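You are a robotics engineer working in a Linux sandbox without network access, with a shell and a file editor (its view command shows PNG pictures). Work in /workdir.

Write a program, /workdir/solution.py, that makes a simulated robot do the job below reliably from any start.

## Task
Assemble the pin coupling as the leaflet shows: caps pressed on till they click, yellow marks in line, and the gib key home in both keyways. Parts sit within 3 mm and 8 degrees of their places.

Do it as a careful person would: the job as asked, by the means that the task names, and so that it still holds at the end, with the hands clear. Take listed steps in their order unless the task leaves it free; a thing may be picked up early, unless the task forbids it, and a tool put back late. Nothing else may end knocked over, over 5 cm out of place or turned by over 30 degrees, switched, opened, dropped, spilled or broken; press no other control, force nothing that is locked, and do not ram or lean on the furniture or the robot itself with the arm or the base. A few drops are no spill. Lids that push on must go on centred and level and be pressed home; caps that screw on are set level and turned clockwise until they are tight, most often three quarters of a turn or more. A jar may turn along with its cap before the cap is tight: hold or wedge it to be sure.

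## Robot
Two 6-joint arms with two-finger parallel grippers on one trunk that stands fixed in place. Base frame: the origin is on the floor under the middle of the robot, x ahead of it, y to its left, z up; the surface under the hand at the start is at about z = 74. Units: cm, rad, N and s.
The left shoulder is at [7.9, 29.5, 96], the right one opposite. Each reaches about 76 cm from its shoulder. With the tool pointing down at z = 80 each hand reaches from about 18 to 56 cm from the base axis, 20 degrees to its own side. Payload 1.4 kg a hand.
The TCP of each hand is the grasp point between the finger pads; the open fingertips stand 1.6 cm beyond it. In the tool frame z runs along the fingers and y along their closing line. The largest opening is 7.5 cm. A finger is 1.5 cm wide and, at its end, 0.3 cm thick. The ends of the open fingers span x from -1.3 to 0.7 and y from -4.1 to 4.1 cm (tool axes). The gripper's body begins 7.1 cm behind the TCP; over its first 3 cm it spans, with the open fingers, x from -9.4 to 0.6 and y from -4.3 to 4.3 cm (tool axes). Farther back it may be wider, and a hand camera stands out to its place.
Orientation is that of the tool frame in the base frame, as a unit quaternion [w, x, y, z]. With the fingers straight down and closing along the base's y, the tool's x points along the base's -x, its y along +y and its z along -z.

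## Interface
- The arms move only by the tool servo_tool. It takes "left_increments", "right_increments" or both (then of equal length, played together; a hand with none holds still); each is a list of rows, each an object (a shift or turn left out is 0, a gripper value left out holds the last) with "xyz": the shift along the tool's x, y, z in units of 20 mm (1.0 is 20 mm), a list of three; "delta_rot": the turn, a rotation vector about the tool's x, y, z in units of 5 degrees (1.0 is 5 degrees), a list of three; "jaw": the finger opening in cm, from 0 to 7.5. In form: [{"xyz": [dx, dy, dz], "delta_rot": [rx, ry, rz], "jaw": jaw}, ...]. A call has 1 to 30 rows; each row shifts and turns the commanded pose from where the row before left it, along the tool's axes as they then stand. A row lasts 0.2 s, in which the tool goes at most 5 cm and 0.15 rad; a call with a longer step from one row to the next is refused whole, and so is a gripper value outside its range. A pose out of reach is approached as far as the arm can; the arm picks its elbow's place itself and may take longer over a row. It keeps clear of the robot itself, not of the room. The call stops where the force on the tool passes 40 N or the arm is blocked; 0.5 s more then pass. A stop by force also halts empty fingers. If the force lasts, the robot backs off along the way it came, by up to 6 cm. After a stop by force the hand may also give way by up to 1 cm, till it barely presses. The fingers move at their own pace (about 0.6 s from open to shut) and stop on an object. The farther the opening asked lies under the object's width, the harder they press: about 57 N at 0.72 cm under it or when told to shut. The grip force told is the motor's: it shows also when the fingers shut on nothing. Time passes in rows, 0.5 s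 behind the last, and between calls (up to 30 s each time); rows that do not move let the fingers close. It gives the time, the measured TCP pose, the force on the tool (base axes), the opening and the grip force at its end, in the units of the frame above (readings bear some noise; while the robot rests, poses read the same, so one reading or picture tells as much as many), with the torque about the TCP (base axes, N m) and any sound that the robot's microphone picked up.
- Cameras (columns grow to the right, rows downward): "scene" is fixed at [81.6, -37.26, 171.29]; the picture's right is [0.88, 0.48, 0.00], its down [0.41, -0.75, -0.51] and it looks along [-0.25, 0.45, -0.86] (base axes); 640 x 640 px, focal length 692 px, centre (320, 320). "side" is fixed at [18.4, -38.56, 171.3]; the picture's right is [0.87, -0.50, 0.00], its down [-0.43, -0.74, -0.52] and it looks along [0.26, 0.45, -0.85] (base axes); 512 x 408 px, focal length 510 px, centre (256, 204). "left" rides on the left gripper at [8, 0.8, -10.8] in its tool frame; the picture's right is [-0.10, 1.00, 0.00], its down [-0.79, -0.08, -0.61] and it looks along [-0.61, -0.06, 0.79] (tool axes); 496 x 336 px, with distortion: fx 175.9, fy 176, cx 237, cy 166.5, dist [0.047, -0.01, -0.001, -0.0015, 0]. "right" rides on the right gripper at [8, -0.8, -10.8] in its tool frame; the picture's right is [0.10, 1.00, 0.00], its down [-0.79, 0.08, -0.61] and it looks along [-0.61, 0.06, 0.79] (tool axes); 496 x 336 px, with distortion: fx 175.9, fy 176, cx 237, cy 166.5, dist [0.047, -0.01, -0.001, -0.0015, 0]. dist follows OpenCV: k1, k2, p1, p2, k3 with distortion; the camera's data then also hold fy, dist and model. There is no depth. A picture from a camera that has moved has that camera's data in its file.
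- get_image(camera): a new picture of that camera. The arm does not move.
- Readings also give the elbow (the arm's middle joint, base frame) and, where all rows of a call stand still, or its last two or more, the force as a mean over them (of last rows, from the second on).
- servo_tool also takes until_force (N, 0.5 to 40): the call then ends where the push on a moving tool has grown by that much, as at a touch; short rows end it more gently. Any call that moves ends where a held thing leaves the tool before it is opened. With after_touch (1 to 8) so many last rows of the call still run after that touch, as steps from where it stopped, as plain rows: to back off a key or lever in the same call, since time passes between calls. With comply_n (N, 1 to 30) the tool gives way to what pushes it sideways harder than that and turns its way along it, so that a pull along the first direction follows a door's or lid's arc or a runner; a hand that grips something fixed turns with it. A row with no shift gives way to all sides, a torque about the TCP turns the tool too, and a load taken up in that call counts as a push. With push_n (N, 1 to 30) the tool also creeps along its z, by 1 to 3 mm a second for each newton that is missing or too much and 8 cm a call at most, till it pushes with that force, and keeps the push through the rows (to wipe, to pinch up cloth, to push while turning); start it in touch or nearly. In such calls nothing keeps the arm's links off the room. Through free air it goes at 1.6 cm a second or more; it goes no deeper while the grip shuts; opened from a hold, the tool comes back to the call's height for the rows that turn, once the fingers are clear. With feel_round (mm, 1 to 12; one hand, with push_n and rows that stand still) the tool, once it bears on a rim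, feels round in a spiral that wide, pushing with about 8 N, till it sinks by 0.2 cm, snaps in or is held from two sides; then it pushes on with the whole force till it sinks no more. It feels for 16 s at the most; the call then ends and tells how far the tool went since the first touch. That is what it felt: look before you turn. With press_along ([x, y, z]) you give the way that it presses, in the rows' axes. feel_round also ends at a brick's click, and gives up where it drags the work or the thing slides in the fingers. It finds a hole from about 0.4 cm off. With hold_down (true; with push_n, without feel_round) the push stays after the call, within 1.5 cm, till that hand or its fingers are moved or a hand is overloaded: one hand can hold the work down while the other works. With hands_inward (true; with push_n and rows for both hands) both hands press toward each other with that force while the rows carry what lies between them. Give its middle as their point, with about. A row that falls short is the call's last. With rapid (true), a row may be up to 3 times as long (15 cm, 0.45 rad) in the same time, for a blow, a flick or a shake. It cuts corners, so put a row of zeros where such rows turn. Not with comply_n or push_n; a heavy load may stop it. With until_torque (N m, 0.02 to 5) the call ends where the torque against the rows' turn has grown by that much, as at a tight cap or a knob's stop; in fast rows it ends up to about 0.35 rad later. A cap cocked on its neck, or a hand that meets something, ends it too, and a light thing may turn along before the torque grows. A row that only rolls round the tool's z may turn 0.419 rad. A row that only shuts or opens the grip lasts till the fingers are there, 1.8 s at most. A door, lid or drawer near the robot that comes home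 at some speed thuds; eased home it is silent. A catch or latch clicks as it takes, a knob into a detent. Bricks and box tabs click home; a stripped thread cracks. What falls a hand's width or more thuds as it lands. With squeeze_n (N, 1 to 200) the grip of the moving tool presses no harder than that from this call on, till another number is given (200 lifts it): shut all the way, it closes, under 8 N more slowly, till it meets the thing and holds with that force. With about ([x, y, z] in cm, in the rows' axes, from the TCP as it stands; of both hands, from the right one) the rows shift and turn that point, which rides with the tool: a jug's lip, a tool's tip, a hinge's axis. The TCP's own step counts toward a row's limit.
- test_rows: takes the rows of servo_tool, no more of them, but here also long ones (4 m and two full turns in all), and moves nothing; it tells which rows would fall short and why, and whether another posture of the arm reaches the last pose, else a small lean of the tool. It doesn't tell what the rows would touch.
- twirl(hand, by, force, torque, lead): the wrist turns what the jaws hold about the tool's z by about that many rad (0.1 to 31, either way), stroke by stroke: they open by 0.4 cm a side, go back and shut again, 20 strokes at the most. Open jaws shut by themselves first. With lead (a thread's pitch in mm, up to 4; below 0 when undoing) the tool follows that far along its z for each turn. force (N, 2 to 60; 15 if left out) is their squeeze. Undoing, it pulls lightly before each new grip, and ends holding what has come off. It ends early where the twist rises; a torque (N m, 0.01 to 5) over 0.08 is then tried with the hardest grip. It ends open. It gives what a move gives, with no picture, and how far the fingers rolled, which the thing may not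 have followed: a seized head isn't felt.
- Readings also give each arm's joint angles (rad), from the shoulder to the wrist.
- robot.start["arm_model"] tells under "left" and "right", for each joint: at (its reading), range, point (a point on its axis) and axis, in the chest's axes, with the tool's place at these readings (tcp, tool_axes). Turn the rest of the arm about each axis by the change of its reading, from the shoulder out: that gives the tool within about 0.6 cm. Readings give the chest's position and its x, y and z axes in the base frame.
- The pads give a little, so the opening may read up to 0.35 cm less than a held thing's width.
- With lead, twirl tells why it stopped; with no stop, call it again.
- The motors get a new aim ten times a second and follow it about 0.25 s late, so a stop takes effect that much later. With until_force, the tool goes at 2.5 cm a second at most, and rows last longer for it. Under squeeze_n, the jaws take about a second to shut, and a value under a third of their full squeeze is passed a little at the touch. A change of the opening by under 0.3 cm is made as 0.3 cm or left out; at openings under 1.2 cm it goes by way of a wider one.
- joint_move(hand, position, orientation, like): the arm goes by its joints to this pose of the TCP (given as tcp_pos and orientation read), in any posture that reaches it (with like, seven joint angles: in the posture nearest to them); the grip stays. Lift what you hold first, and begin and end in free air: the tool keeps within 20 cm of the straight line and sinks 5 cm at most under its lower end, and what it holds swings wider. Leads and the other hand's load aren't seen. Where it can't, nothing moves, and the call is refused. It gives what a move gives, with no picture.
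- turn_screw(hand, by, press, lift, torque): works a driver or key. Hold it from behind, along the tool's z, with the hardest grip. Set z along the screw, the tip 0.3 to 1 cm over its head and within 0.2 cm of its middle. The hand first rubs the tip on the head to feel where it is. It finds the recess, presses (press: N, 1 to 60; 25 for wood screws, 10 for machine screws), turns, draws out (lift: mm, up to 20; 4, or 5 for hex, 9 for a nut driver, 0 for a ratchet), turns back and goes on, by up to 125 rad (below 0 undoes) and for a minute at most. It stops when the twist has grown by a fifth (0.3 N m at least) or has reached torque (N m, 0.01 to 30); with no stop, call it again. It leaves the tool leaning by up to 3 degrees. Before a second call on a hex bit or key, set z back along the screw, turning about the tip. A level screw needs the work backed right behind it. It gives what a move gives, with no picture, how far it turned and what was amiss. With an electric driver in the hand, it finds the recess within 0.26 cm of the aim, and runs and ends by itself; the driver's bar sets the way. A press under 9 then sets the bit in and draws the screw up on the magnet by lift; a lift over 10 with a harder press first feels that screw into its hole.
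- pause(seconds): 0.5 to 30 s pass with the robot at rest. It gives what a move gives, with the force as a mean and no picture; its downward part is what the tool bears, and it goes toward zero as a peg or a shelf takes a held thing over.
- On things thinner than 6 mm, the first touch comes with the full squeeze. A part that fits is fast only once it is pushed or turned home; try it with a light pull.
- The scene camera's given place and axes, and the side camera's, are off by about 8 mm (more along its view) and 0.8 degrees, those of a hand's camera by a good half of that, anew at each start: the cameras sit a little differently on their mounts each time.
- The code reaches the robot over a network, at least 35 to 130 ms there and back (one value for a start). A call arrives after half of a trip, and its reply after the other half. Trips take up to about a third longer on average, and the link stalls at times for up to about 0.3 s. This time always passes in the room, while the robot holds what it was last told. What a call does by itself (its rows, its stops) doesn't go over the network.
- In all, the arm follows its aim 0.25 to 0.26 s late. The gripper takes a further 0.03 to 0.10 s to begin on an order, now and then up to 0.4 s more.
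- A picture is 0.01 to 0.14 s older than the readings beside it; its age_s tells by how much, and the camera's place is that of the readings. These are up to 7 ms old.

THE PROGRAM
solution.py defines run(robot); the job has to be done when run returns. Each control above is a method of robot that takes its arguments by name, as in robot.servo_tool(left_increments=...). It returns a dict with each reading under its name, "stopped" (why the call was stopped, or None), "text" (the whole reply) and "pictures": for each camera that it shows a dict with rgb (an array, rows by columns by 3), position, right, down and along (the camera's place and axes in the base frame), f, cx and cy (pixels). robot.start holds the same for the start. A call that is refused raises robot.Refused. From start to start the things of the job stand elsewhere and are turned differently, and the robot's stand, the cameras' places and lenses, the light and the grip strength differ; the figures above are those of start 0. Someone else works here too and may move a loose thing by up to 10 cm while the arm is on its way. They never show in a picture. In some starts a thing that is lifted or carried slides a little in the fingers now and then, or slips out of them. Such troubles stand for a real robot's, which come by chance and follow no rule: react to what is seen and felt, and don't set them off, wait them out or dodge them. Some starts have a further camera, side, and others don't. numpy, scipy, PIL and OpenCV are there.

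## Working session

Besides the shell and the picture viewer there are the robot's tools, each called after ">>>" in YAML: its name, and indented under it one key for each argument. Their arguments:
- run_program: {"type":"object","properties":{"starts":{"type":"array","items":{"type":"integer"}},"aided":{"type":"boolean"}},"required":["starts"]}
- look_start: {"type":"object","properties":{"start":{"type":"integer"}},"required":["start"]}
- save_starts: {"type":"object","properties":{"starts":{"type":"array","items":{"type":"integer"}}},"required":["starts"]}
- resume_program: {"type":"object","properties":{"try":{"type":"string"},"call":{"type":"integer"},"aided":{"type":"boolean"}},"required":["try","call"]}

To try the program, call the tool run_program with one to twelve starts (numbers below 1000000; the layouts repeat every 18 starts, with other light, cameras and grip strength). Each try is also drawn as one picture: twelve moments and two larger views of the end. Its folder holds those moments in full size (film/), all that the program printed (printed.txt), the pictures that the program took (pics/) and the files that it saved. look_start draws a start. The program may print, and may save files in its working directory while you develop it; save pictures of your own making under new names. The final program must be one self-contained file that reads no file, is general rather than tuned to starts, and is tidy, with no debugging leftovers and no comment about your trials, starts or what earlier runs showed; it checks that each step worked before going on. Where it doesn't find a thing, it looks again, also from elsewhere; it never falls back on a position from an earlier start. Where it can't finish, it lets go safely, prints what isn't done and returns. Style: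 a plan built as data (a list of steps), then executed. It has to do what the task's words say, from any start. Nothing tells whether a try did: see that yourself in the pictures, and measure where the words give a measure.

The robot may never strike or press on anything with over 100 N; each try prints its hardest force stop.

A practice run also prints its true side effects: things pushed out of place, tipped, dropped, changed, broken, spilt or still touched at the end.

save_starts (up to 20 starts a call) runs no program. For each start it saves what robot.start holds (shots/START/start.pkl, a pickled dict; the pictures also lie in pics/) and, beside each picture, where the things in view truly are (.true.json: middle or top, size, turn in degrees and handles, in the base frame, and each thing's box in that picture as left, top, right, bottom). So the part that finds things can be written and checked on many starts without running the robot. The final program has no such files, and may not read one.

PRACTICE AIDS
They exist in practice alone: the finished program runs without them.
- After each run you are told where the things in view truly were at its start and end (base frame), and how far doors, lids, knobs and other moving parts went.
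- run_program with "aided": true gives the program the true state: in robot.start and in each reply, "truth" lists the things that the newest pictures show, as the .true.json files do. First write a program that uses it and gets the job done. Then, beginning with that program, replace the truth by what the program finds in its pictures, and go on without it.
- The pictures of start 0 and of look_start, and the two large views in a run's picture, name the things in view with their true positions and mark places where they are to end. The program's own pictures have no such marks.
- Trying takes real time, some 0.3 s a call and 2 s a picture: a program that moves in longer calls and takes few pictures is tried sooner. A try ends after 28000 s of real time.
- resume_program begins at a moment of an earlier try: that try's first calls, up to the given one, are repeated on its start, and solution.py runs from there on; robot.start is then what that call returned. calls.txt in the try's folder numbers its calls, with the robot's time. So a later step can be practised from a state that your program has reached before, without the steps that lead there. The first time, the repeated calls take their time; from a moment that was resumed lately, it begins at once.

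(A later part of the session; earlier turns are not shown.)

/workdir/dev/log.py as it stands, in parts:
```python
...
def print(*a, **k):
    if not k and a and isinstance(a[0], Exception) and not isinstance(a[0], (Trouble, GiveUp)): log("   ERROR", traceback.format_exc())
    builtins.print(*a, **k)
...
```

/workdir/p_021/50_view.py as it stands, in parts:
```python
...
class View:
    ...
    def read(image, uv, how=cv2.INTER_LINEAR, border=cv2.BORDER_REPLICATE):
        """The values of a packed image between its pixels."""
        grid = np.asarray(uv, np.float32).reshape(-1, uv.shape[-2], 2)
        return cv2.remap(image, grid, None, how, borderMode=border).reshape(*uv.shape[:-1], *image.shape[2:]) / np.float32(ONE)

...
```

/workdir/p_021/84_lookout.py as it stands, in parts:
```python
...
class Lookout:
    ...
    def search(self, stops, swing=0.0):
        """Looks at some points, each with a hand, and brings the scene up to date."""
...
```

```bash
cd /workdir && cat t122.py; cat t93.py; sed -n 1,251p p/76_grips.py
```

```text
"t122 RUN r x y z n...: crops without and with outlines"
from off import *
run,r=sys.argv[1],float(sys.argv[2]); p=np.array(sys.argv[3:6],float); N=list(map(int,sys.argv[6:])); ims=[];tags=[]
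S=[s for s in snaps('runs/'+run) if s['n'] in N]
for o in (False,True):
    for s in S: ims.append(np.ascontiguousarray(crop(s,p,r,min(400,1300//len(S)),o))); tags.append(f"{s['n']} {s['camera']}")
sheet(ims,'v/a.png',len(S),tags)
"t93 RUN a b r [kind]: crops of the pictures of a call range round the wanted thing (or last thing of a kind)"
from off import *
run,a,b,r=sys.argv[1],int(sys.argv[2]),int(sys.argv[3]),float(sys.argv[4]); ims=[];tags=[]; p=None
if len(sys.argv)>6: p=np.array(sys.argv[5:8],float)
for s in snaps('runs/'+run):
    if a<=s['n']<=b:
        c=[carry(t['T'],KINDS[t['kind']].shape.middle) for t in s['things'] if (t['kind'].startswith(sys.argv[5]) and t['wanted'] if len(sys.argv)==6 else t['wanted'])]
        if c and len(sys.argv)<7: p=c[-1]
        if p is not None and view_of(s).shows(view_of(s).pixels(p)): ims.append(np.ascontiguousarray(crop(s,p,r,230))); tags.append(f"{s['n']} {s['camera']}")
sheet(ims[:20],'v/a.png',5,tags)


# ---------------------------------------------------------------- choosing grips

TILTS = np.radians([-32, -25, -15, -5, 5, 15, 25, 33, 40, 46, 51, 55, 58, 62])
KEY_SPINS = [spun(rad(angle)) for angle in range(-45, 46, 15)]     # closing fingers turn the key in a round hole
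ASKEW = np.radians([0, 22, -22])                                   # and a part that lies, though a long round one may slip
MARGINS = {0.7: 0.0, 0.45: 0.3, 0.25: 1.0}     # room between an open finger and the part, and its cost
REGRIP_COST, RETRY_COST = 4.0, 3.0
STEEPEST = rad(63)     # tilt of the fingers, unless there is no other way
PLAY_ALONG = 0.3       # by which the fingers may miss their place along a part that lies
TOPPLE = 104           # the tilt from which a cap that is upside down falls on its side


@dataclass(eq=False)
class Grip:
    hold: Hold
    local: np.ndarray     # the part's pose in the tool frame


@dataclass(eq=False)
class Stance:
    """How a hand stands to a part that it takes or puts down."""
    cost: float
    hand: Hand
    grip: Grip
    variant: np.ndarray   # a turn of the part that makes no difference to the job
    opening: float
    lift: float           # how much higher the part and the open fingers are free

    def tool(self, P):
        return P @ self.variant @ inv(self.grip.local)


@dataclass
class Route:
    """A grip for a part and the seat that it takes the part to, with the cost of the whole way."""
    cost: float = math.inf
    pick: Stance = None
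    seat: Seat = None


def pad_point(tilt, rise):
    """The point of a pad that is to meet a part, that high over the pad's lowest corner."""
    ahead, _, up = attitude(0, tilt)
    outline = np.array([(PAD_NEAR, 0, -4), (PAD_NEAR, 0, PAD_END), (PAD_FAR, 0, PAD_END), (pad_far_edge(-4), 0, -4)])
    u, h = outline @ ahead, outline @ up
    k = h.argmin()
    near, far = np.interp(h[k] + rise, h[k::-1], u[k::-1]), np.interp(h[k] + rise, h[k:], u[k:])
    return up * (h[k] + rise) + ahead * min((near + far) / 2, near + 0.6)


def pinching(point, heading, tilt, rise):
    R = attitude(heading, tilt)
    return pose(point - R @ pad_point(tilt, rise), R)


def fingertips(T):
    """The height of the fingers' lowest corner."""
    return carry(T, [(PAD_NEAR, 0, PAD_END), (PAD_FAR, 0, PAD_END)])[:, 2].min()


def variants_of(kind):
    return [pose()] if kind.keyed else SPINS


def is_sound(kind, grip, play=0.0):
    """Whether the fingers meet the part with their pads alone, also with some play along it."""
    def gap(more, along=0.0):
        return kind.shape.distance(carry(inv(grip.local), hand_points(grip.hold.width + more)) + along * Z).min()
    return gap(-0.4) < 0.02 < min(gap(0.2, along) for along in {-play, 0.0, play})


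@lru_cache(maxsize=20)
def upright_grips(kind):
    grips = [Grip(hold, inv(pinching(hold.pinch, rad(heading), tilt, hold.rise)))
             for hold in kind.holds for heading in hold.headings for tilt in TILTS]
    return [grip for grip in grips if is_sound(kind, grip)]


def lying_grips(kind, P, care):
    """The grips for a part that doesn't stand, each with the end of it that is to come up."""
    ground, grips = carry(P, kind.shape.corners)[:, 2].min(), []
    ends = [pose()] + [pose(2 * kind.shape.middle[2] * Z, turn(math.pi * Y))] * kind.two_way
    headings = azimuth(P[:3, 2]) + np.radians([0, 180] if P[2, 2] > -0.9 else np.arange(0, 360, 30))
    for hold in [hold for hold in kind.holds if abs(P[2, 2]) < 0.3 or not hold.endwise]:
        for V in ends[:1 if hold.pinch[2] == kind.shape.middle[2] else 2]:
            point = carry(P @ V, hold.pinch)
            rises = {min(rise, point[2] - ground - 0.14) for rise in (0.65, 0.4)}
            angles = ASKEW[:1 if hold.endwise or (kind in (PIN, SHAFT) and care == CARES[0]) else 3]
            variants = [inv(P) @ pose(point) @ spun(angle) @ pose(-point) @ P @ V for angle in angles]
            grips += [(Grip(hold, inv(pinching(point, heading + hold.endwise * math.pi / 2, tilt, rise)) @ P @ V), variants)
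                      for heading, tilt, rise in product(headings, TILTS, rises)]
    return [(grip, variants) for grip, variants in grips if is_sound(kind, grip, care * PLAY_ALONG * (not grip.hold.endwise))]


def hover_of(hand, T, height):
    """The pose that high over a tool's pose, drawn back along the fingers' gap as far as it has to be."""
    behind = unit(np.cross(Z, T[:3, 1]))
    hovers = [shifted(T, height * Z + back * behind) for back in (0, 1, 2.5, 4)]
    return next((hover for hover in hovers if hand.leeway_at(angles_of(hand.side, hover)) > 0.02), hovers[0])


def awkwardness(hand, T, depth, least):
    """What speaks against a tool pose from which the hand also has to rise by depth."""
    q = angles_of(hand.side, T)
    spare = hand.leeway_at(q)
    if spare > least:
        spare = min(spare, hand.leeway_at(angles_of(hand.side, shifted(T, (depth + 0.4) * Z))))
    if spare <= least:
        return math.inf
    return 0.12 / (spare + 0.02) + ((tilt_of(T) - rad(15)) / rad(35)) ** 2 + 0.1 * q[5] ** 2


class Planner:
    """Finds how to bring one part to a seat: at once, or by way of places where it is gripped anew."""

    def __init__(self, scene, thing, care=1.0):
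        self.scene, self.thing, self.kind, self.room = scene, thing, thing.kind, Room(scene, thing, care)
        self.care, self.least_leeway, self.steepest = care, 0.02 * care, STEEPEST / care

    def stance(self, hand, grip, P, variants, depth):
        """The best way to have the part at P in that grip, or None."""
        best, tools = None, P @ np.array(variants) @ inv(grip.local)
        lowest = (tools[:, 2, :3] @ hand_points(grip.hold.width).T + tools[:, 2, 3:]).min(1)
        clear = [height > TABLE and tilt_of(T) < self.steepest for height, T in zip(lowest, tools)]
        tools, variants = tools[clear], list(compress(variants, clear))
        wider = [2.2 * abs(V[1, 0]) * (self.kind is KEY) + 1.8 * norm(V[:2, 2]) for V in variants]
        costs = [awkwardness(hand, T, depth, self.least_leeway) + grip.hold.cost + more * (1 if is_upright(P) else 4) + RETRY_COST * self.scene.failures(hand, T)
                 for T, more in zip(tools, wider)]
        for i in np.argsort(costs):
            if costs[i] >= (best.cost if best else math.inf):
                break
            lift = max(depth, carry(P, self.kind.shape.corners)[:, 2].max() - fingertips(tools[i])) + 1.2
            hover = hover_of(hand, tools[i], lift)
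            for margin, cost in MARGINS.items() if hand.leeway_at(angles_of(hand.side, hover)) > self.least_leeway else ():
                opening = grip.hold.width + 2 * margin + wider[i]
                gap = self.room.hand_gap(tools[i], opening)
                if gap > 0 and all(self.room.hand_gap(T, opening) > 0 for T in (hover, (hover + tools[i]) / 2)):
                    cost += costs[i] + 4 * max(0.25 - gap, 0)
                    if not best or cost < best.cost:
                        best = Stance(cost, hand, grip, variants[i], opening, lift)
                    break
        return best

    def picks(self, P, depth, variants=None):
        """The ways to take the part from a pose, the best first."""
        if is_upright(P):
            grips = [(grip, variants or variants_of(self.kind)) for grip in upright_grips(self.kind)]
        else:
            grips = lying_grips(self.kind, P, self.care)
        stances = [self.stance(hand, grip, P, variants, depth) for hand in self.scene.hands.values() for grip, variants in grips]
        return sorted(filter(None, stances), key=lambda stance: stance.cost)

    def put(self, hand, grip, seat, short=0.0):
        """The best way to have the part in a seat, or that much short of it."""
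        stance = self.stance(hand, grip, seat.over(short), variants_of(self.kind), max(seat.depth - short, 0))
        if stance and seat.lean:
            leant = self.stance(hand, grip, seat.leant().over(short), [stance.variant], 0)
            return leant and replace(leant, cost=(leant.cost + stance.cost) / 2, lift=max(leant.lift, stance.lift))
        return stance and replace(stance, lift=stance.lift + short)

    def leg(self, picks, seat, limit=math.inf):
        """The best route to a seat with one of some grips; it has no grip if none costs less than the limit."""
        best = Route()
        for pick in picks:
            if pick.cost >= min(best.cost, limit):
                break
            put = self.put(pick.hand, pick.grip, seat)
            if put and pick.cost + put.cost < min(best.cost, limit):
                best = Route(pick.cost + put.cost, pick, seat)
        return best

    @cached_property
    def free_spots(self):
        """Points on the table with room for the part; first those that both hands reach best, well within its edge."""
        def drawback(p):
            return sum((norm(p - root_of(side)) - 42) ** 2 for side in SIDES.values()) + 3 * max(10 - self.scene.inland(p), 0) ** 2

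        around = disc(max(self.kind.shape.radius + 2, 4), 0.5)
        around, spots = np.c_[around, np.full(len(around), 0.7)], []
        grid = [np.array([x, y, TABLE]) for x in range(24, 62, 2) for y in range(-40, 41, 2)]
        for p in sorted(grid, key=drawback):
            if (len(spots) < 12 and all(norm(p - q) > 7 for q in spots)
                    and (norm(self.scene.bare - p, axis=1) < 4).sum() > 40 and self.room.gap(p + around, 0.0) > 0.1):
                spots.append(p)
        return spots

    def stands(self, anyhow=False):
        """Places where the part can stand for a while, the safest first."""
        places = sockets_for(self.scene, self.kind, self.thing)
        if 0 in self.kind.rests or anyhow:
            places += [Seat(None, pose(p)) for p in self.free_spots]
        return [replace(seat, local=seat.local @ V) for seat in places for V in (SPINS[::2] if self.kind.keyed else [pose()])]

    def on_table(self, tilts, spots, rolls=None):
        return [Seat(None, resting(self.kind, p, TABLE, *angles))
                for p in spots for angles in product(rolls or self.kind.rolls, tilts, range(0, 360, 30))]

    def beds(self):
        """Places where it can lie, or from which it falls on its side."""
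        tilts = [tilt for tilt in self.kind.rests if 0 < abs(tilt) < 180] + [TOPPLE] * (180 in self.kind.rests)
        return self.on_table(tilts, self.free_spots)

    def by_stand(self, picks, seat, best):
        """The best route to a seat by way of a stand, unless another one is better."""
        lasts = self.picks(seat.T, seat.depth)[:40]
        for stand in self.stands():
            extra = REGRIP_COST + 4 * (self.kind is PIN and not stand.rims)
            second = self.leg(lasts, replace(stand.leant(), lean=0), best.cost - extra - picks[0].cost)
            first = self.leg(picks[:40], stand, best.cost - extra - second.cost) if second.pick else Route()
            if first.pick:
                best = replace(first, cost=first.cost + second.cost + extra)
        return best

    def to_seat(self, picks, seat):
        """The best route to a seat, by way of a stand if that is better."""
        best = self.leg(picks, seat) if self.thing.turn_known else Route()
        return self.by_stand(picks, seat, best) if self.thing.turn_known and best.cost > REGRIP_COST + 2 else best

    def to_stand(self, picks):
        """The best route that brings a lying part to stand."""
        best = Route()
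        for stand in self.stands() + self.on_table([self.kind.slant] * bool(self.kind.slant), self.free_spots[:3]):
            best = min(best, self.leg(picks, stand, best.cost), key=lambda route: route.cost)
        return best

    def to_bed(self, picks, seat):
        """A route that lays a part down elsewhere, from where it can be brought to a seat or to stand."""
        firsts = sorted((self.leg(picks[:30], bed) for bed in self.beds()), key=lambda route: route.cost)
        for first in [route for route in firsts[:20] if route.pick]:
            seconds = self.picks(first.seat.T, 0.0)
            if (self.thing.turn_known and self.leg(seconds, seat).pick) or self.to_stand(seconds).pick:
                return first
        return Route()

    def to_open_ground(self, picks):
        """A route that takes a leaning part as it is to where it has nothing to lean on."""
        roll, tilt, _ = Rotation.from_matrix(self.thing.T[:3, :3]).as_euler("zyz", degrees=True)
        return min((self.leg(picks[:10], place) for place in self.on_table([tilt], self.free_spots[:4], [roll])),
                   key=lambda route: route.cost, default=Route())

    def route(self, seat):
        """The first stretch of the best way to a seat."""
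        thing = self.thing
        picks = self.picks(thing.T, thing.depth, KEY_SPINS if self.kind is KEY and thing.depth < 2 else None)
        ways = [partial(self.to_seat, picks, seat)]
        if not is_upright(thing.T):
            ways.insert(0 if self.kind.slant else 1, partial(self.to_stand, picks))
            ways += [partial(self.to_bed, picks, seat)] + [partial(self.to_open_ground, picks)] * (not lies_flat(self.kind, thing.T))
        return next((route for route in (way() for way in ways if picks) if route.pick), Route())
```

```bash
cd /workdir && python3 -W ignore t122.py 023_start170 3.2 41.1 -17.1 86 756 757 762 763 && cp v/a.png v/b.png && python3 -W ignore t122.py 023_start164 3.2 46 -6.9 86 729 730 732 733
```

```text
(no output)
```

View /workdir/v/b.png

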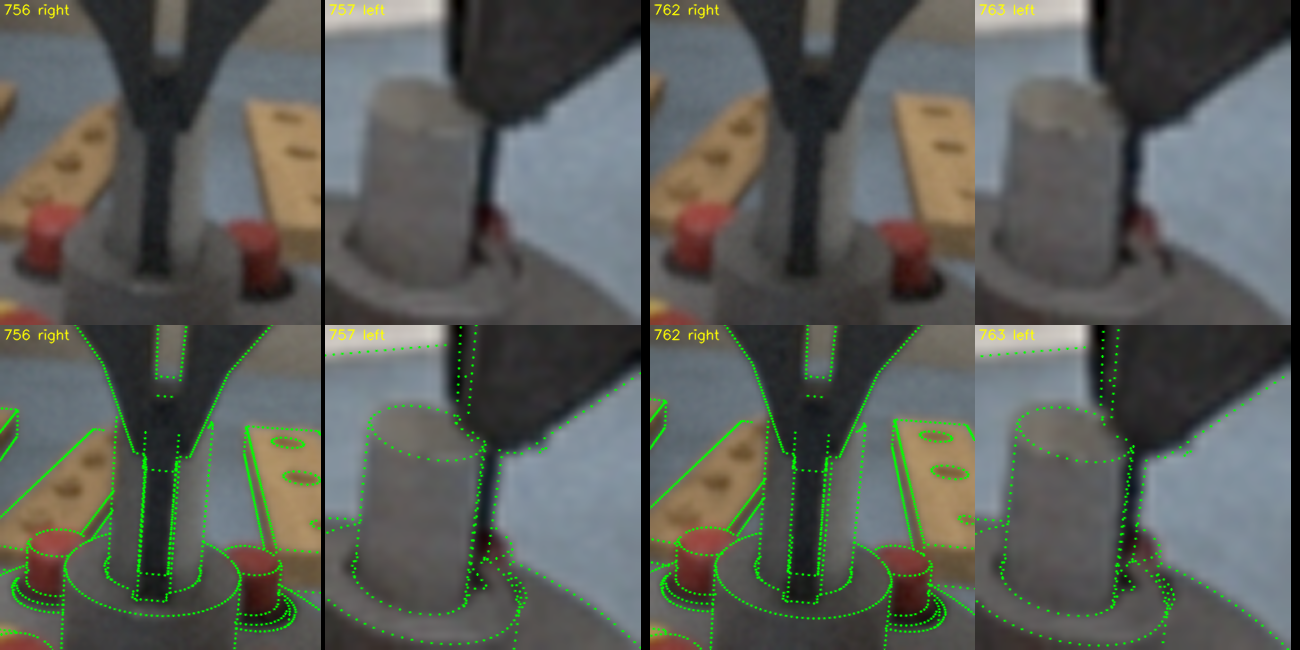

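View /workdir/v/a.png

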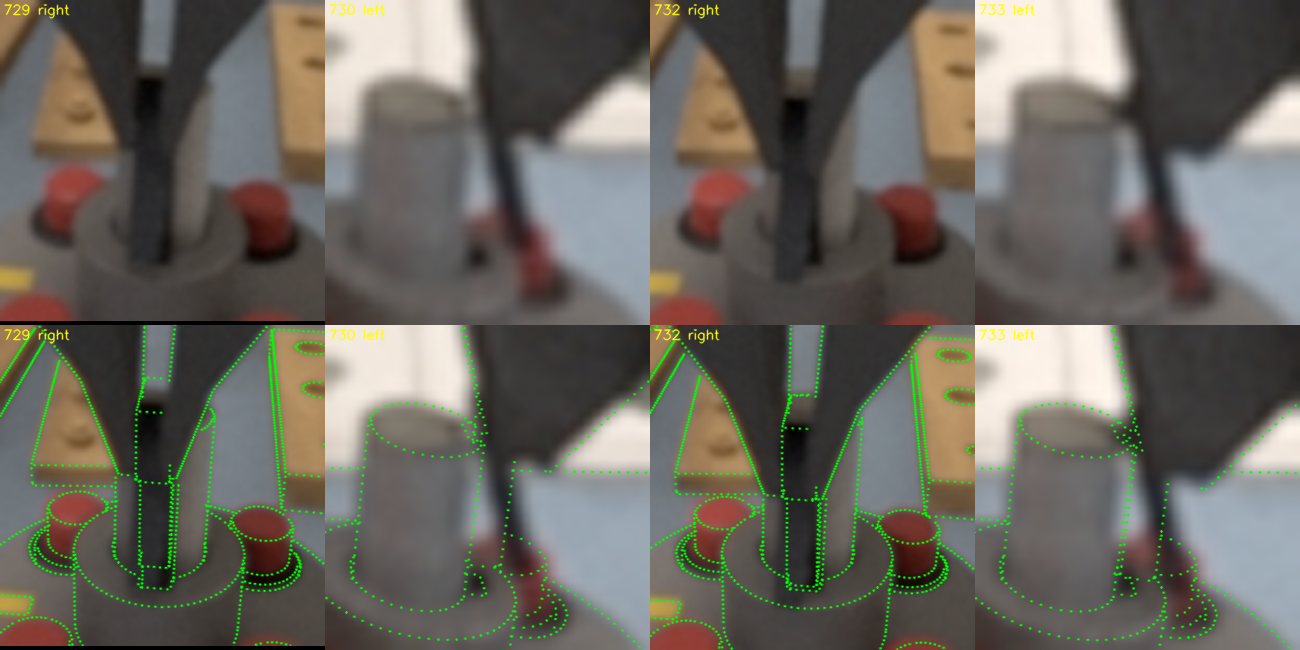

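```bash
cd /workdir && cat > t138.py <<'E'
"key at the hub: tilt of the hand against the outcome of each insertion"
import re,glob,sys
rows=[]
for b in sys.argv[1:]:
  for run in sorted(glob.glob('runs/'+b+'_*')):
    try: L=open(run+'/log.txt').read().split('\n')
    except: continue
    hub=False; n=0
    for i,l in enumerate(L):
        if 'PUT' in l: hub='PUT gib' in l and 'upper' in l; n=0; obs=[]; turned=0
        if 'PICK gib' in l: pick=re.search(r'(left|right) tilt (-?\d+) head (-?\d+)',l).groups()
        if not hub: continue
        if 'watch' in l: w=re.search(r'(left|right) tilt (-?\d+) head (-?\d+)',l).groups(); obs=[]; turned=0; stop=None
        if 'TURNED' in l and obs: turned+=1
        if 'STOP' in l and stop is None and 'until_force' in l: stop=len(obs)
        if 'obs off' in l: obs.append([float(x) for x in re.search(r'off \[(.*?)\]',l).group(1).split()])
        if 'insert ->' in l:
            n+=1
            hi=[o for o in obs if o[2]>55][-1:]; lo=[o for o in obs[:stop] if 20<o[2]<40][-1:]
            rows.append((int(w[2])>0,int(w[1]),w[0],run[5:],n,'OK' if 'True' in l.split('->')[1][:6] else 'FAIL', 'turned'*turned, hi and hi[0][:2], lo and lo[0][:2], 'end h',obs[-1][2]))
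for r in sorted(rows): print(*r)
E
python3 t138.py 015 016 017 019 020 023 | head -120
```

```text
False -65 right 020_start151 1 OK  [0.11, -0.71] [0.91, -0.56] end h 3.98
False -50 right 016_start116 1 OK  [0.55, -0.17] [0.73, -0.59] end h 1.15
False -41 right 016_start111 3 FAIL  [0.84, -0.3] [0.35, -0.19] end h -12.24
False -40 right 016_start111 1 FAIL  [0.42, 0.46] [0.81, 0.36] end h -11.73
False -39 right 016_start111 2 FAIL  [0.71, -0.64] [-0.43, -0.14] end h -12.56
False -32 right 023_start164 1 FAIL turned [0.37, -0.17] [0.28, 0.61] end h 24.13
False -26 right 023_start170 1 OK  [-0.02, 0.35] [-0.41, 0.17] end h 0.86
False -24 right 023_start164 2 OK  [0.63, 0.82] [0.28, -0.97] end h 0.77
False -15 right 023_start165 1 OK  [1.18, 0.21] [-0.61, -0.03] end h 1.39
False -15 right 023_start169 1 OK  [0.06, 0.88] [0.59, -0.81] end h 0.27
False 15 left 023_start160 1 OK  [-0.75, -0.23] [0.46, -0.56] end h 0.63
True 32 right 020_start149 1 FAIL  [0.63, -1.0] [0.11, -0.24] end h 25.41
True 32 right 023_start165 2 FAIL  [-0.08, -0.06] [-0.13, -0.56] end h 25.06
True 33 right 016_start111 1 OK  [1.04, 0.75] [1.08, 0.27] end h -3.83
True 33 right 017_start131 1 FAIL  [0.08, -0.33] [0.77, 0.22] end h 27.56
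True 33 right 017_start131 2 OK  [-0.29, -1.11] [-0.6, -0.65] end h 6.47
True 33 right 019_start137 1 FAIL  [0.66, 0.34] [-0.06, -0.05] end h 22.01
True 33 right 019_start140 2 OK  [0.39, 0.55] [0.24, 0.42] end h 2.94
True 33 right 020_start149 2 OK  [0.21, 0.28] [0.3, -0.19] end h 4.32
True 33 right 023_start167 1 OK  [-0.2, -0.27] [0.04, 0.75] end h 0.52
True 34 right 019_start137 2 FAIL  [0.38, -0.44] [-0.42, 0.34] end h 22.83
True 34 right 019_start140 1 FAIL  [0.47, -0.28] [0.05, 0.97] end h 25.73
True 34 right 023_start165 3 FAIL  [-0.22, -0.53] [0.11, 0.05] end h 24.51
True 35 right 019_start137 3 FAIL  [-0.42, -0.22] [-0.67, 1.28] end h 22.62
True 37 right 023_start164 3 FAIL turned [1.02, 0.63] [-0.22, 0.17] end h 26.16
True 38 right 023_start170 2 FAIL  [0.53, -0.34] [0.39, 0.57] end h 24.04
True 39 right 016_start110 1 FAIL  [-0.88, 5.0] [] end h 59.46
True 39 right 016_start112 1 OK  [-0.33, -0.52] [-0.16, 0.93] end h -0.01
True 39 right 017_start134 1 OK  [0.91, -0.04] [0.16, -0.04] end h 0.19
True 39 right 020_start152 1 OK  [1.04, 0.44] [0.72, -0.41] end h 0.65
True 40 right 016_start110 2 OK  [-0.27, 0.3] [0.33, 0.47] end h 2.74
True 40 right 016_start113 1 OK  [-0.42, 0.33] [0.52, -0.35] end h 0.62
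True 40 right 016_start115 1 OK  [-0.09, -0.26] [0.09, -0.51] end h 0.36
True 40 right 023_start170 1 FAIL  [-0.25, -0.16] [0.56, 0.12] end h 30.38
True 41 right 019_start136 1 FAIL  [0.94, 0.27] [0.2, 0.16] end h 24.91
True 41 right 019_start137 1 FAIL  [0.05, 0.13] [0.22, -0.52] end h 28.67
True 41 right 019_start141 1 FAIL  [-0.17, -0.31] [0.48, -0.76] end h 23.68
True 41 right 019_start141 2 FAIL  [-0.4, -0.31] [0.71, -0.85] end h 23.66
True 41 right 019_start147 1 FAIL  [-0.18, 0.26] [0.34, 0.16] end h 25.18
True 41 right 019_start147 2 OK  [0.06, 0.77] [-0.11, -0.29] end h 11.95
True 41 right 023_start164 1 FAIL turned [0.67, -0.86] [0.04, -2.17] end h 28.12
True 41 right 023_start165 1 FAIL turned [0.3, -0.01] [-0.42, -0.14] end h 24.81
True 41 right 023_start170 3 FAIL  [-0.37, -0.17] [-0.27, 0.78] end h 23.62
True 42 right 019_start136 2 FAIL  [-1.14, -1.76] [0.31, -0.06] end h 24.55
True 42 right 019_start137 2 FAIL  [1.08, -0.38] [0.16, -0.46] end h 28.99
True 42 right 019_start141 3 FAIL  [-0.18, 0.41] [0.6, 0.18] end h 23.78
True 42 right 023_start164 2 FAIL turned [-0.36, 0.21] [0.61, 0.18] end h 24.02
True 43 right 016_start123 1 FAIL  [0.96, 0.05] [0.26, -0.44] end h 26.29
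True 44 right 016_start123 2 FAIL  [0.87, 0.54] [-0.3, -2.4] end h 24.64
True 45 right 019_start137 3 FAIL  [2.07, -0.22] [-1.01, -0.77] end h 27.72
True 46 right 019_start136 3 OK  [-0.03, -0.53] [0.05, 0.94] end h -0.27
True 46 right 019_start143 1 FAIL  [0.14, -0.64] [-0.02, 0.27] end h 25.1
True 46 right 023_start161 1 OK  [-0.41, -0.09] [0.04, 0.56] end h 13.92
True 47 right 017_start125 1 OK  [0.77, 0.25] [1.03, 0.1] end h 6.15
True 48 right 019_start143 2 OK  [-0.63, 0.39] [0.86, -0.43] end h 11.17
True 50 right 015_start94 2 OK  [-0.33, 0.16] [0.51, -0.66] end h 10.04
True 50 right 016_start123 3 OK  [0.91, -0.13] [-0.07, 0.69] end h 0.21
True 50 right 017_start128 1 OK  [0.99, -0.06] [0.21, 0.63] end h 6.28
True 51 right 015_start94 1 FAIL  [-0.09, 0.82] [-0.51, -0.13] end h 24.48
True 51 right 017_start124 2 OK  [-0.07, -0.62] [0.11, 0.46] end h 9.59
True 51 right 017_start130 1 OK  [0.71, 0.28] [0.03, 0.78] end h 20.36
True 51 right 019_start139 1 OK  [0.38, -0.32] [0.07, 0.85] end h 0.31
True 51 right 019_start146 1 OK  [0.31, 0.42] [-0.27, -0.11] end h 1.7
True 51 right 020_start157 1 OK  [0.58, -0.74] [0.24, -1.02] end h 0.57
True 51 right 020_start159 1 OK  [-0.01, 0.62] [-0.04, 0.86] end h 18.2
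True 51 right 023_start166 1 OK  [0.79, -0.04] [0.32, 0.54] end h 18.05
True 52 right 017_start124 1 FAIL  [0.43, -0.1] [-0.14, -0.32] end h 24.36
True 52 right 019_start142 1 OK  [0.16, 0.26] [0.53, -0.68] end h 11.21
True 54 right 016_start114 1 OK  [1.3, -0.7] [0.81, -0.14] end h 5.44
True 55 right 016_start109 1 OK  [1.33, -0.38] [0.17, -0.54] end h 0.84
True 55 right 016_start120 1 OK  [0.06, -0.16] [0.75, -0.45] end h 0.24
True 55 right 017_start127 1 OK  [1.68, -0.46] [0.48, 0.29] end h 6.57
True 55 right 020_start156 1 OK  [2.66, 0.29] [-0.32, -0.65] end h 9.93
True 55 right 023_start168 1 OK  [-0.47, 0.46] [0.83, 0.11] end h 0.34
True 56 right 023_start163 1 OK  [-0.3, -0.43] [0.53, 0.55] end h 2.23
True 58 right 017_start132 1 OK  [1.1, -0.37] [0.14, 1.06] end h 1.13
True 58 right 017_start133 1 OK  [-0.21, 0.64] [0.47, 0.12] end h 1.3
True 58 right 020_start150 1 OK  [1.49, -0.81] [-0.04, 1.21] end h 2.26
True 58 right 020_start151 1 FAIL  [1.29, 5.96] [] end h 83.7
True 59 right 020_start151 2 FAIL  [1.51, 7.24] [] end h 82.55
True 59 right 020_start153 1 OK  [0.05, 0.71] [0.21, -0.55] end h 0.5
True 59 right 023_start171 1 OK  [0.11, 0.34] [0.52, -0.84] end h 0.3
True 60 right 019_start141 2 OK  [0.67, 0.44] [0.33, -0.2] end h 8.08
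True 61 right 019_start141 1 FAIL  [-1.59, 0.79] [1.14, 0.19] end h 24.27
True 61 right 020_start151 3 FAIL  [2.17, 8.63] [] end h 82.92
True 62 right 016_start108 1 OK  [-0.01, -0.03] [0.53, 0.3] end h 2.29
True 62 right 017_start126 1 OK  [-0.49, -0.89] [0.61, 0.01] end h 0.87
True 62 right 019_start137 1 OK  [0.62, -0.92] [0.11, 0.02] end h 5.75
True 62 right 020_start155 1 OK  [0.43, 0.2] [0.37, -0.94] end h 0.5
True 62 right 023_start162 1 OK  [0.53, 0.19] [0.65, 0.66] end h 0.39
True 63 right 019_start144 1 OK  [0.32, -1.88] [0.29, -0.47] end h 0.99
```

```bash
cd /workdir && cat p/74_room.py; grep -n "def hand_points" -A8 p/*.py; cat t132.py; cat off.py | head -60
```

```text
# ---------------------------------------------------------------- room to move in

STAND = Shape(block((-20, 17.8), (-44, 44), (0, 87)), block((-20, 11), (-36, 36), (0, 130)))
ARM_GAP = 5.0       # between the balls of the two arms
TRAVEL_GAP = 1.5    # round a travelling hand
SAFE_HEIGHT = TABLE + 8.5     # over all loose things, wherever they may be
CARES = (1.0, 0.5, 0.1)       # shares of the usual room round the hand and its joints, to be tried in turn


class Room:
    """What the hands have to keep clear of, as it stands now."""

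    def __init__(self, scene, but=None, care=1.0):
        placed = [(STAND, pose())] + [(thing.kind.shape, thing.T) for thing in scene.things
                                      if thing is not but and thing.state != "held"]
        self.shapes = [(shape, inv(T)) for shape, T in placed]
        self.middles = np.array([carry(T, shape.middle) for shape, T in placed])
        self.radii = np.array([shape.radius for shape, _ in placed])
        self.right_end, self.left_end = scene.ends
        self.need = care * hand_skin()[:, 4]

    def gap(self, points, need):
        """The least room to spare, up to 3 cm, round points that each need some."""
        _, y, z = points.T
        gap = min(3.0, (np.minimum(z - TABLE, np.minimum(self.left_end - y, y - self.right_end)) - need).min())
        near = cdist(self.middles, points) < self.radii[:, None] + need + gap
        for i in np.flatnonzero(near.any(1)):
            shape, back = self.shapes[i]
            gap = min(gap, (shape.distance(carry(back, points[near[i]])) - (need + 0 * y)[near[i]]).min())
        return gap

    def hand_gap(self, T, width):
        return self.gap(carry(T, hand_points(width)), self.need)


def hand_points(width):
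    return hand_skin()[:, :3] + np.outer(hand_skin()[:, 3] * width / 2, Y)


def balls_gap(ours, theirs):
    return min((cdist(a[:, :3], b[:, :3]) - a[:, 3:] - b[:, 3]).min() for a, b in zip(ours, theirs))


def balls_at(hand, *poses):
    return np.concatenate([hand.balls(angles_of(hand.side, T)) for T in poses], axis=1)


def straight(side, start, end, step):
    """The joint angles along a straight move."""
    shift, spin = end[:3, 3] - start[:3, 3], turn_of(start[:3, :3].T @ end[:3, :3])
    n = max(1, math.ceil(norm(shift) / step), math.ceil(norm(spin) / 0.1))
    return [angles_of(side, pose(start[:3, 3] + s * shift, start[:3, :3] @ turn(s * spin))) for s in np.arange(1, n + 1) / n]


def raised(hand, T, height):
    """A pose lifted to at least that height, and drawn toward the shoulder as far as it then has to be."""
    inward = unit((root_of(hand.side) - T[:3, 3]) * (1, 1, 0))
    for back in (0, 1, 2, 4, 7, 11, -3, -6) if height > T[2, 3] else ():
        lifted = shifted(T, (height - T[2, 3]) * Z + back * inward)
        if hand.leeway_at(angles_of(hand.side, lifted)) > 0.02:
            return lifted
    return raised(hand, T, height - 2) if height > T[2, 3] else T


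def paced(side, corners):
    """A way through joint angles, its corners rounded and cut into rows that start and end gently."""
    corners = [q for a, b in zip(corners, corners[1:]) for q in np.linspace(a, b, 4)[:-1]] + [corners[-1]]
    for _ in range(2):
        corners = [corners[0]] + [a + s * (b - a) for a, b in zip(corners, corners[1:]) for s in (0.25, 0.75)] + [corners[-1]]
    poses = [chain(side, q)[0] for q in corners]
    steps = [twist_of(inv(a) @ b) for a, b in zip(poses, poses[1:])]
    gone = np.cumsum([0] + [max(norm(d[:3]) / 3.6, norm(d[3:]) / 0.12) + 1e-6 for d in steps])
    pace = np.cumsum([0.5] + [1] * max(0, math.ceil(gone[-1] - 1.4)) + [0.6, 0.3])
    return list(np.array([np.interp(pace * gone[-1] / pace[-1], gone, q) for q in np.transpose(corners)]).T)


def parks_of(side):
    """Poses in which a hand waits, ever farther out of the other's way."""
    return [pose(root_of(side) + reach * spun(rad(swing * side))[:3, 0] + 3 * Z, attitude(rad(swing * side), rad(tilt)))
            for reach, swing, tilt in ((27, 6, 10), (21, 15, 0), (22, 35, 0), (22, 60, 0))]


def detours(hand, goal):
    """Ever longer lists of joint angles by which a hand may go to a pose."""
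    held = carry(hand.held.local, hand.held.kind.shape.corners) if hand.held else np.zeros((0, 3))
    below = [(np.vstack([held, PAD_END * Z]) @ -T[2, :3]).max() for T in (hand.T, goal)]
    far, top = norm((goal - hand.T)[:2, 3]) > 5, max(hand.T[2, 3], goal[2, 3])

    def ends(height):
        return [angles_of(hand.side, raised(hand, T, max(height, far * (SAFE_HEIGHT + hang)))) for T, hang in zip((hand.T, goal), below)]

    for height in (0, top + 2, top + 5, top + 9, top + 14):
        yield ends(height)
    first, last = ends(top + 5)
    for park in parks_of(hand.side)[:2]:
        yield [first, angles_of(hand.side, park), last]
    for aside in np.random.default_rng(0).normal(0, (0.5, 0.4, 0.4, 0.4, 0.1, 0.4), (16, 6)):
        if hand.leeway_at((first + last) / 2 + aside) > 0.05:
            yield [first, (first + last) / 2 + aside, last]


def find_way(room, hand, other, goal, width, care=1.0):
    """Rows of joint angles that take a hand to a pose clear of everything, or None."""
    balls, start, end = other.balls(), hand.true_q, angles_of(hand.side, goal)

    def room_at(q):
        T = chain(hand.side, q)[0]
        gap = room.hand_gap(T, width)
        if hand.held:
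            gap = min(gap, room.gap(carry(T @ hand.held.local, hand.held.kind.shape.skin), 0.0))
        return gap, T[:3, 3]

    ends, apart = [room_at(start), room_at(end)], min(ARM_GAP, balls_gap(hand.balls(), balls)) - 1.5 + care

    def is_clear(q):
        if balls_gap(hand.balls(q), balls) < apart:
            return False
        gap, p = room_at(q)
        return gap > min([care * TRAVEL_GAP] + [there - 0.3 + care * (0.2 + 0.15 * norm(p - end)) for there, end in ends])

    for vias in detours(hand, goal) if is_clear(end) else ():
        way = paced(hand.side, [start, *vias, end])
        if all(is_clear(q) for a, b in zip([start] + way, way) for q in ((a + b) / 2, b)):
            return way
    return None
p/74_room.py:38:def hand_points(width):
p/74_room.py-39-    return hand_skin()[:, :3] + np.outer(hand_skin()[:, 3] * width / 2, Y)
p/74_room.py-40-
p/74_room.py-41-
p/74_room.py-42-def balls_gap(ours, theirs):
p/74_room.py-43-    return min((cdist(a[:, :3], b[:, :3]) - a[:, 3:] - b[:, 3]).min() for a, b in zip(ours, theirs))
p/74_room.py-44-
p/74_room.py-45-
p/74_room.py-46-def balls_at(hand, *poses):
"t132 RUN STATE: the best picks of all loose things"
import sys,rp,io,pickle,traceback,time
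from off import np,source
run,state=sys.argv[1],sys.argv[2]
ns=rp.replay('runs/'+run,10**9,quiet=False,src=source(['rec','log']))
ns['DEV']['robot']=ns['ROBOT']
worker,done=ns['load_state'](open('runs/'+run+'/'+state,'rb')); sc=worker.scene
for t in sc.things:
    if t.kind.holds and t.state=='loose' and t.T[0,3]<float(sys.argv[3]):
        p=ns['Planner'](sc,t).picks(t.T,t.depth)
        print(t.kind.name,t.T[:3,3].round(1),len(p),[(s.hand.name,ns['_st'](s.tool(t.T)),round(float(s.cost),1)) for s in p[:3]])
print([p[:2].tolist() for p in ns['Planner'](sc,t).free_spots])
import sys,pickle,json,time
sys.path.insert(0,'/workdir')
from build import source
from tools import sheet
exec(compile(source(),'solution.py','exec'))
open('/workdir/v/solution.py','w').write(source())
np.set_printoptions(precision=2,suppress=True,linewidth=200)
def draw(view,placed,S=2,box=None,flip=False,blockers=None,colour=(0,255,0)):
    im=(255*(view.rgb/255.)**0.7).astype(np.uint8)
    x0,y0,x1,y1=box or (0,0,*view.size)
    x0,y0=max(int(x0),0),max(int(y0),0)
    im=np.ascontiguousarray(im[y0:int(y1),x0:int(x1)])
    if S>20: S=S/max(im.shape[:2])
    im=cv2.resize(im,None,fx=S,fy=S,interpolation=cv2.INTER_CUBIC)
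    for sh,T in placed:
        if not(sh.rims or sh.lines): continue
        l=view.outline(sh,T,view.before(sh,T,[x for x in (blockers or placed) if x[0] is not sh or not np.allclose(x[1],T)]),max(1.0,5/S))
        for u in l.uv: cv2.circle(im,tuple((((u-[x0,y0]+0.5)*S-0.5)*16).astype(int).tolist()),10,colour,-1,cv2.LINE_AA,4)
    return im[::-1,::-1] if flip else im
def around(view,p,r):
    u=view.pixels(np.array(p,float)); k=view.scale(np.array(p,float))*r
    return (u[0]-k,u[1]-k,u[0]+k,u[1]+k)
class R: pass
NAMES={'drive pin':PIN,'brass pin washer':WASHER,'rubber buffer':BUFFER,'keywayed shaft':SHAFT,'gib key':KEY,'centring piece':CENTRING,'upper coupling half':UPPER}
def truth_of(i):
    out=[]
    for c in ('scene','side','left','right'):
        try: T=json.load(open(f'/workdir/shots/{i}/pics/000_{c}.true.json'))['things']
        except FileNotFoundError: continue
        for t in T:
            if not any(o['name']==t['name'] and o['centre']==t['centre'] for o in out): out.append(t)
    return out
def report(S,truth):
    txt=[];worst=0
    pairs=[(min(S.all(NAMES.get(t['name'],CAP)),key=lambda x:norm(x.middle-t['centre'])).middle,t['centre']) for t in truth if S.all(NAMES.get(t['name'],CAP))]
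    pairs=np.array([p for p in pairs if norm(p[0]-p[1])<3]); M=np.eye(4)
    if len(pairs)>2:
        for _ in range(3):
            a,b=pairs[:,0,:2],pairs[:,1,:2]; w=1/(0.1+norm(carry(M,pairs[:,0])[:,:2]-b,axis=1)**2); ca,cb=w@a/w.sum(),w@b/w.sum()
            an=math.atan2(w@((a-ca)[:,0]*(b-cb)[:,1]-(a-ca)[:,1]*(b-cb)[:,0]),w@((a-ca)*(b-cb)).sum(1))
            M=pose(np.r_[cb,0])@pose(R=turn(an*Z))@pose(-np.r_[ca,0])
    truth=[{**t,'centre':carry(inv(M),t['centre']).round(2),'yaw':t['yaw']-deg(azimuth(M[:3,0]))} for t in truth]
    for t in truth:
        k=NAMES.get(t['name'],CAP); c=[x for x in S.all(k)]
        if not c: txt.append(f"no {k.name}"); continue
        x=min(c,key=lambda x:norm(x.middle-t['centre'])); d=norm(x.middle-t['centre']); tilt=deg(angle_between(x.T[:3,2],Z))
        if d>1.2: txt.append(f"miss {k.name} {t['centre']} tilt {t['tilt']}"); continue
        worst=max(worst,d)
        if abs(tilt-t['tilt'])>8 and not(k.two_way and abs(180-tilt-t['tilt'])<8): txt.append(f"tilt {k.name} {tilt:.0f} vs {t['tilt']}")
        if k in(UPPER,KEY) or (k is SHAFT and x.turn_known):
            e=deg(wrap(azimuth(x.T[:3,1])-rad(t['yaw'])))
            if abs(e)>4: txt.append(f"yaw {k.name} {e:.0f}")
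    lack={k.name:k.count-len(S.all(k)) for k in FIXTURES+PARTS+(LEAFLET,) if len(S.all(k))!=k.count}
    return f"worst {worst:.2f} lack {lack} {txt} low {[(t.kind.name,round(float(t.merit),2)) for t in S.things if t.merit<1.3]}"
def load(path):
    out=[]
    with open(path+'/rec.pkl','rb') as f:
        while True:
            try: name,kw,r=pickle.load(f)
            except (EOFError,pickle.UnpicklingError): return out
```

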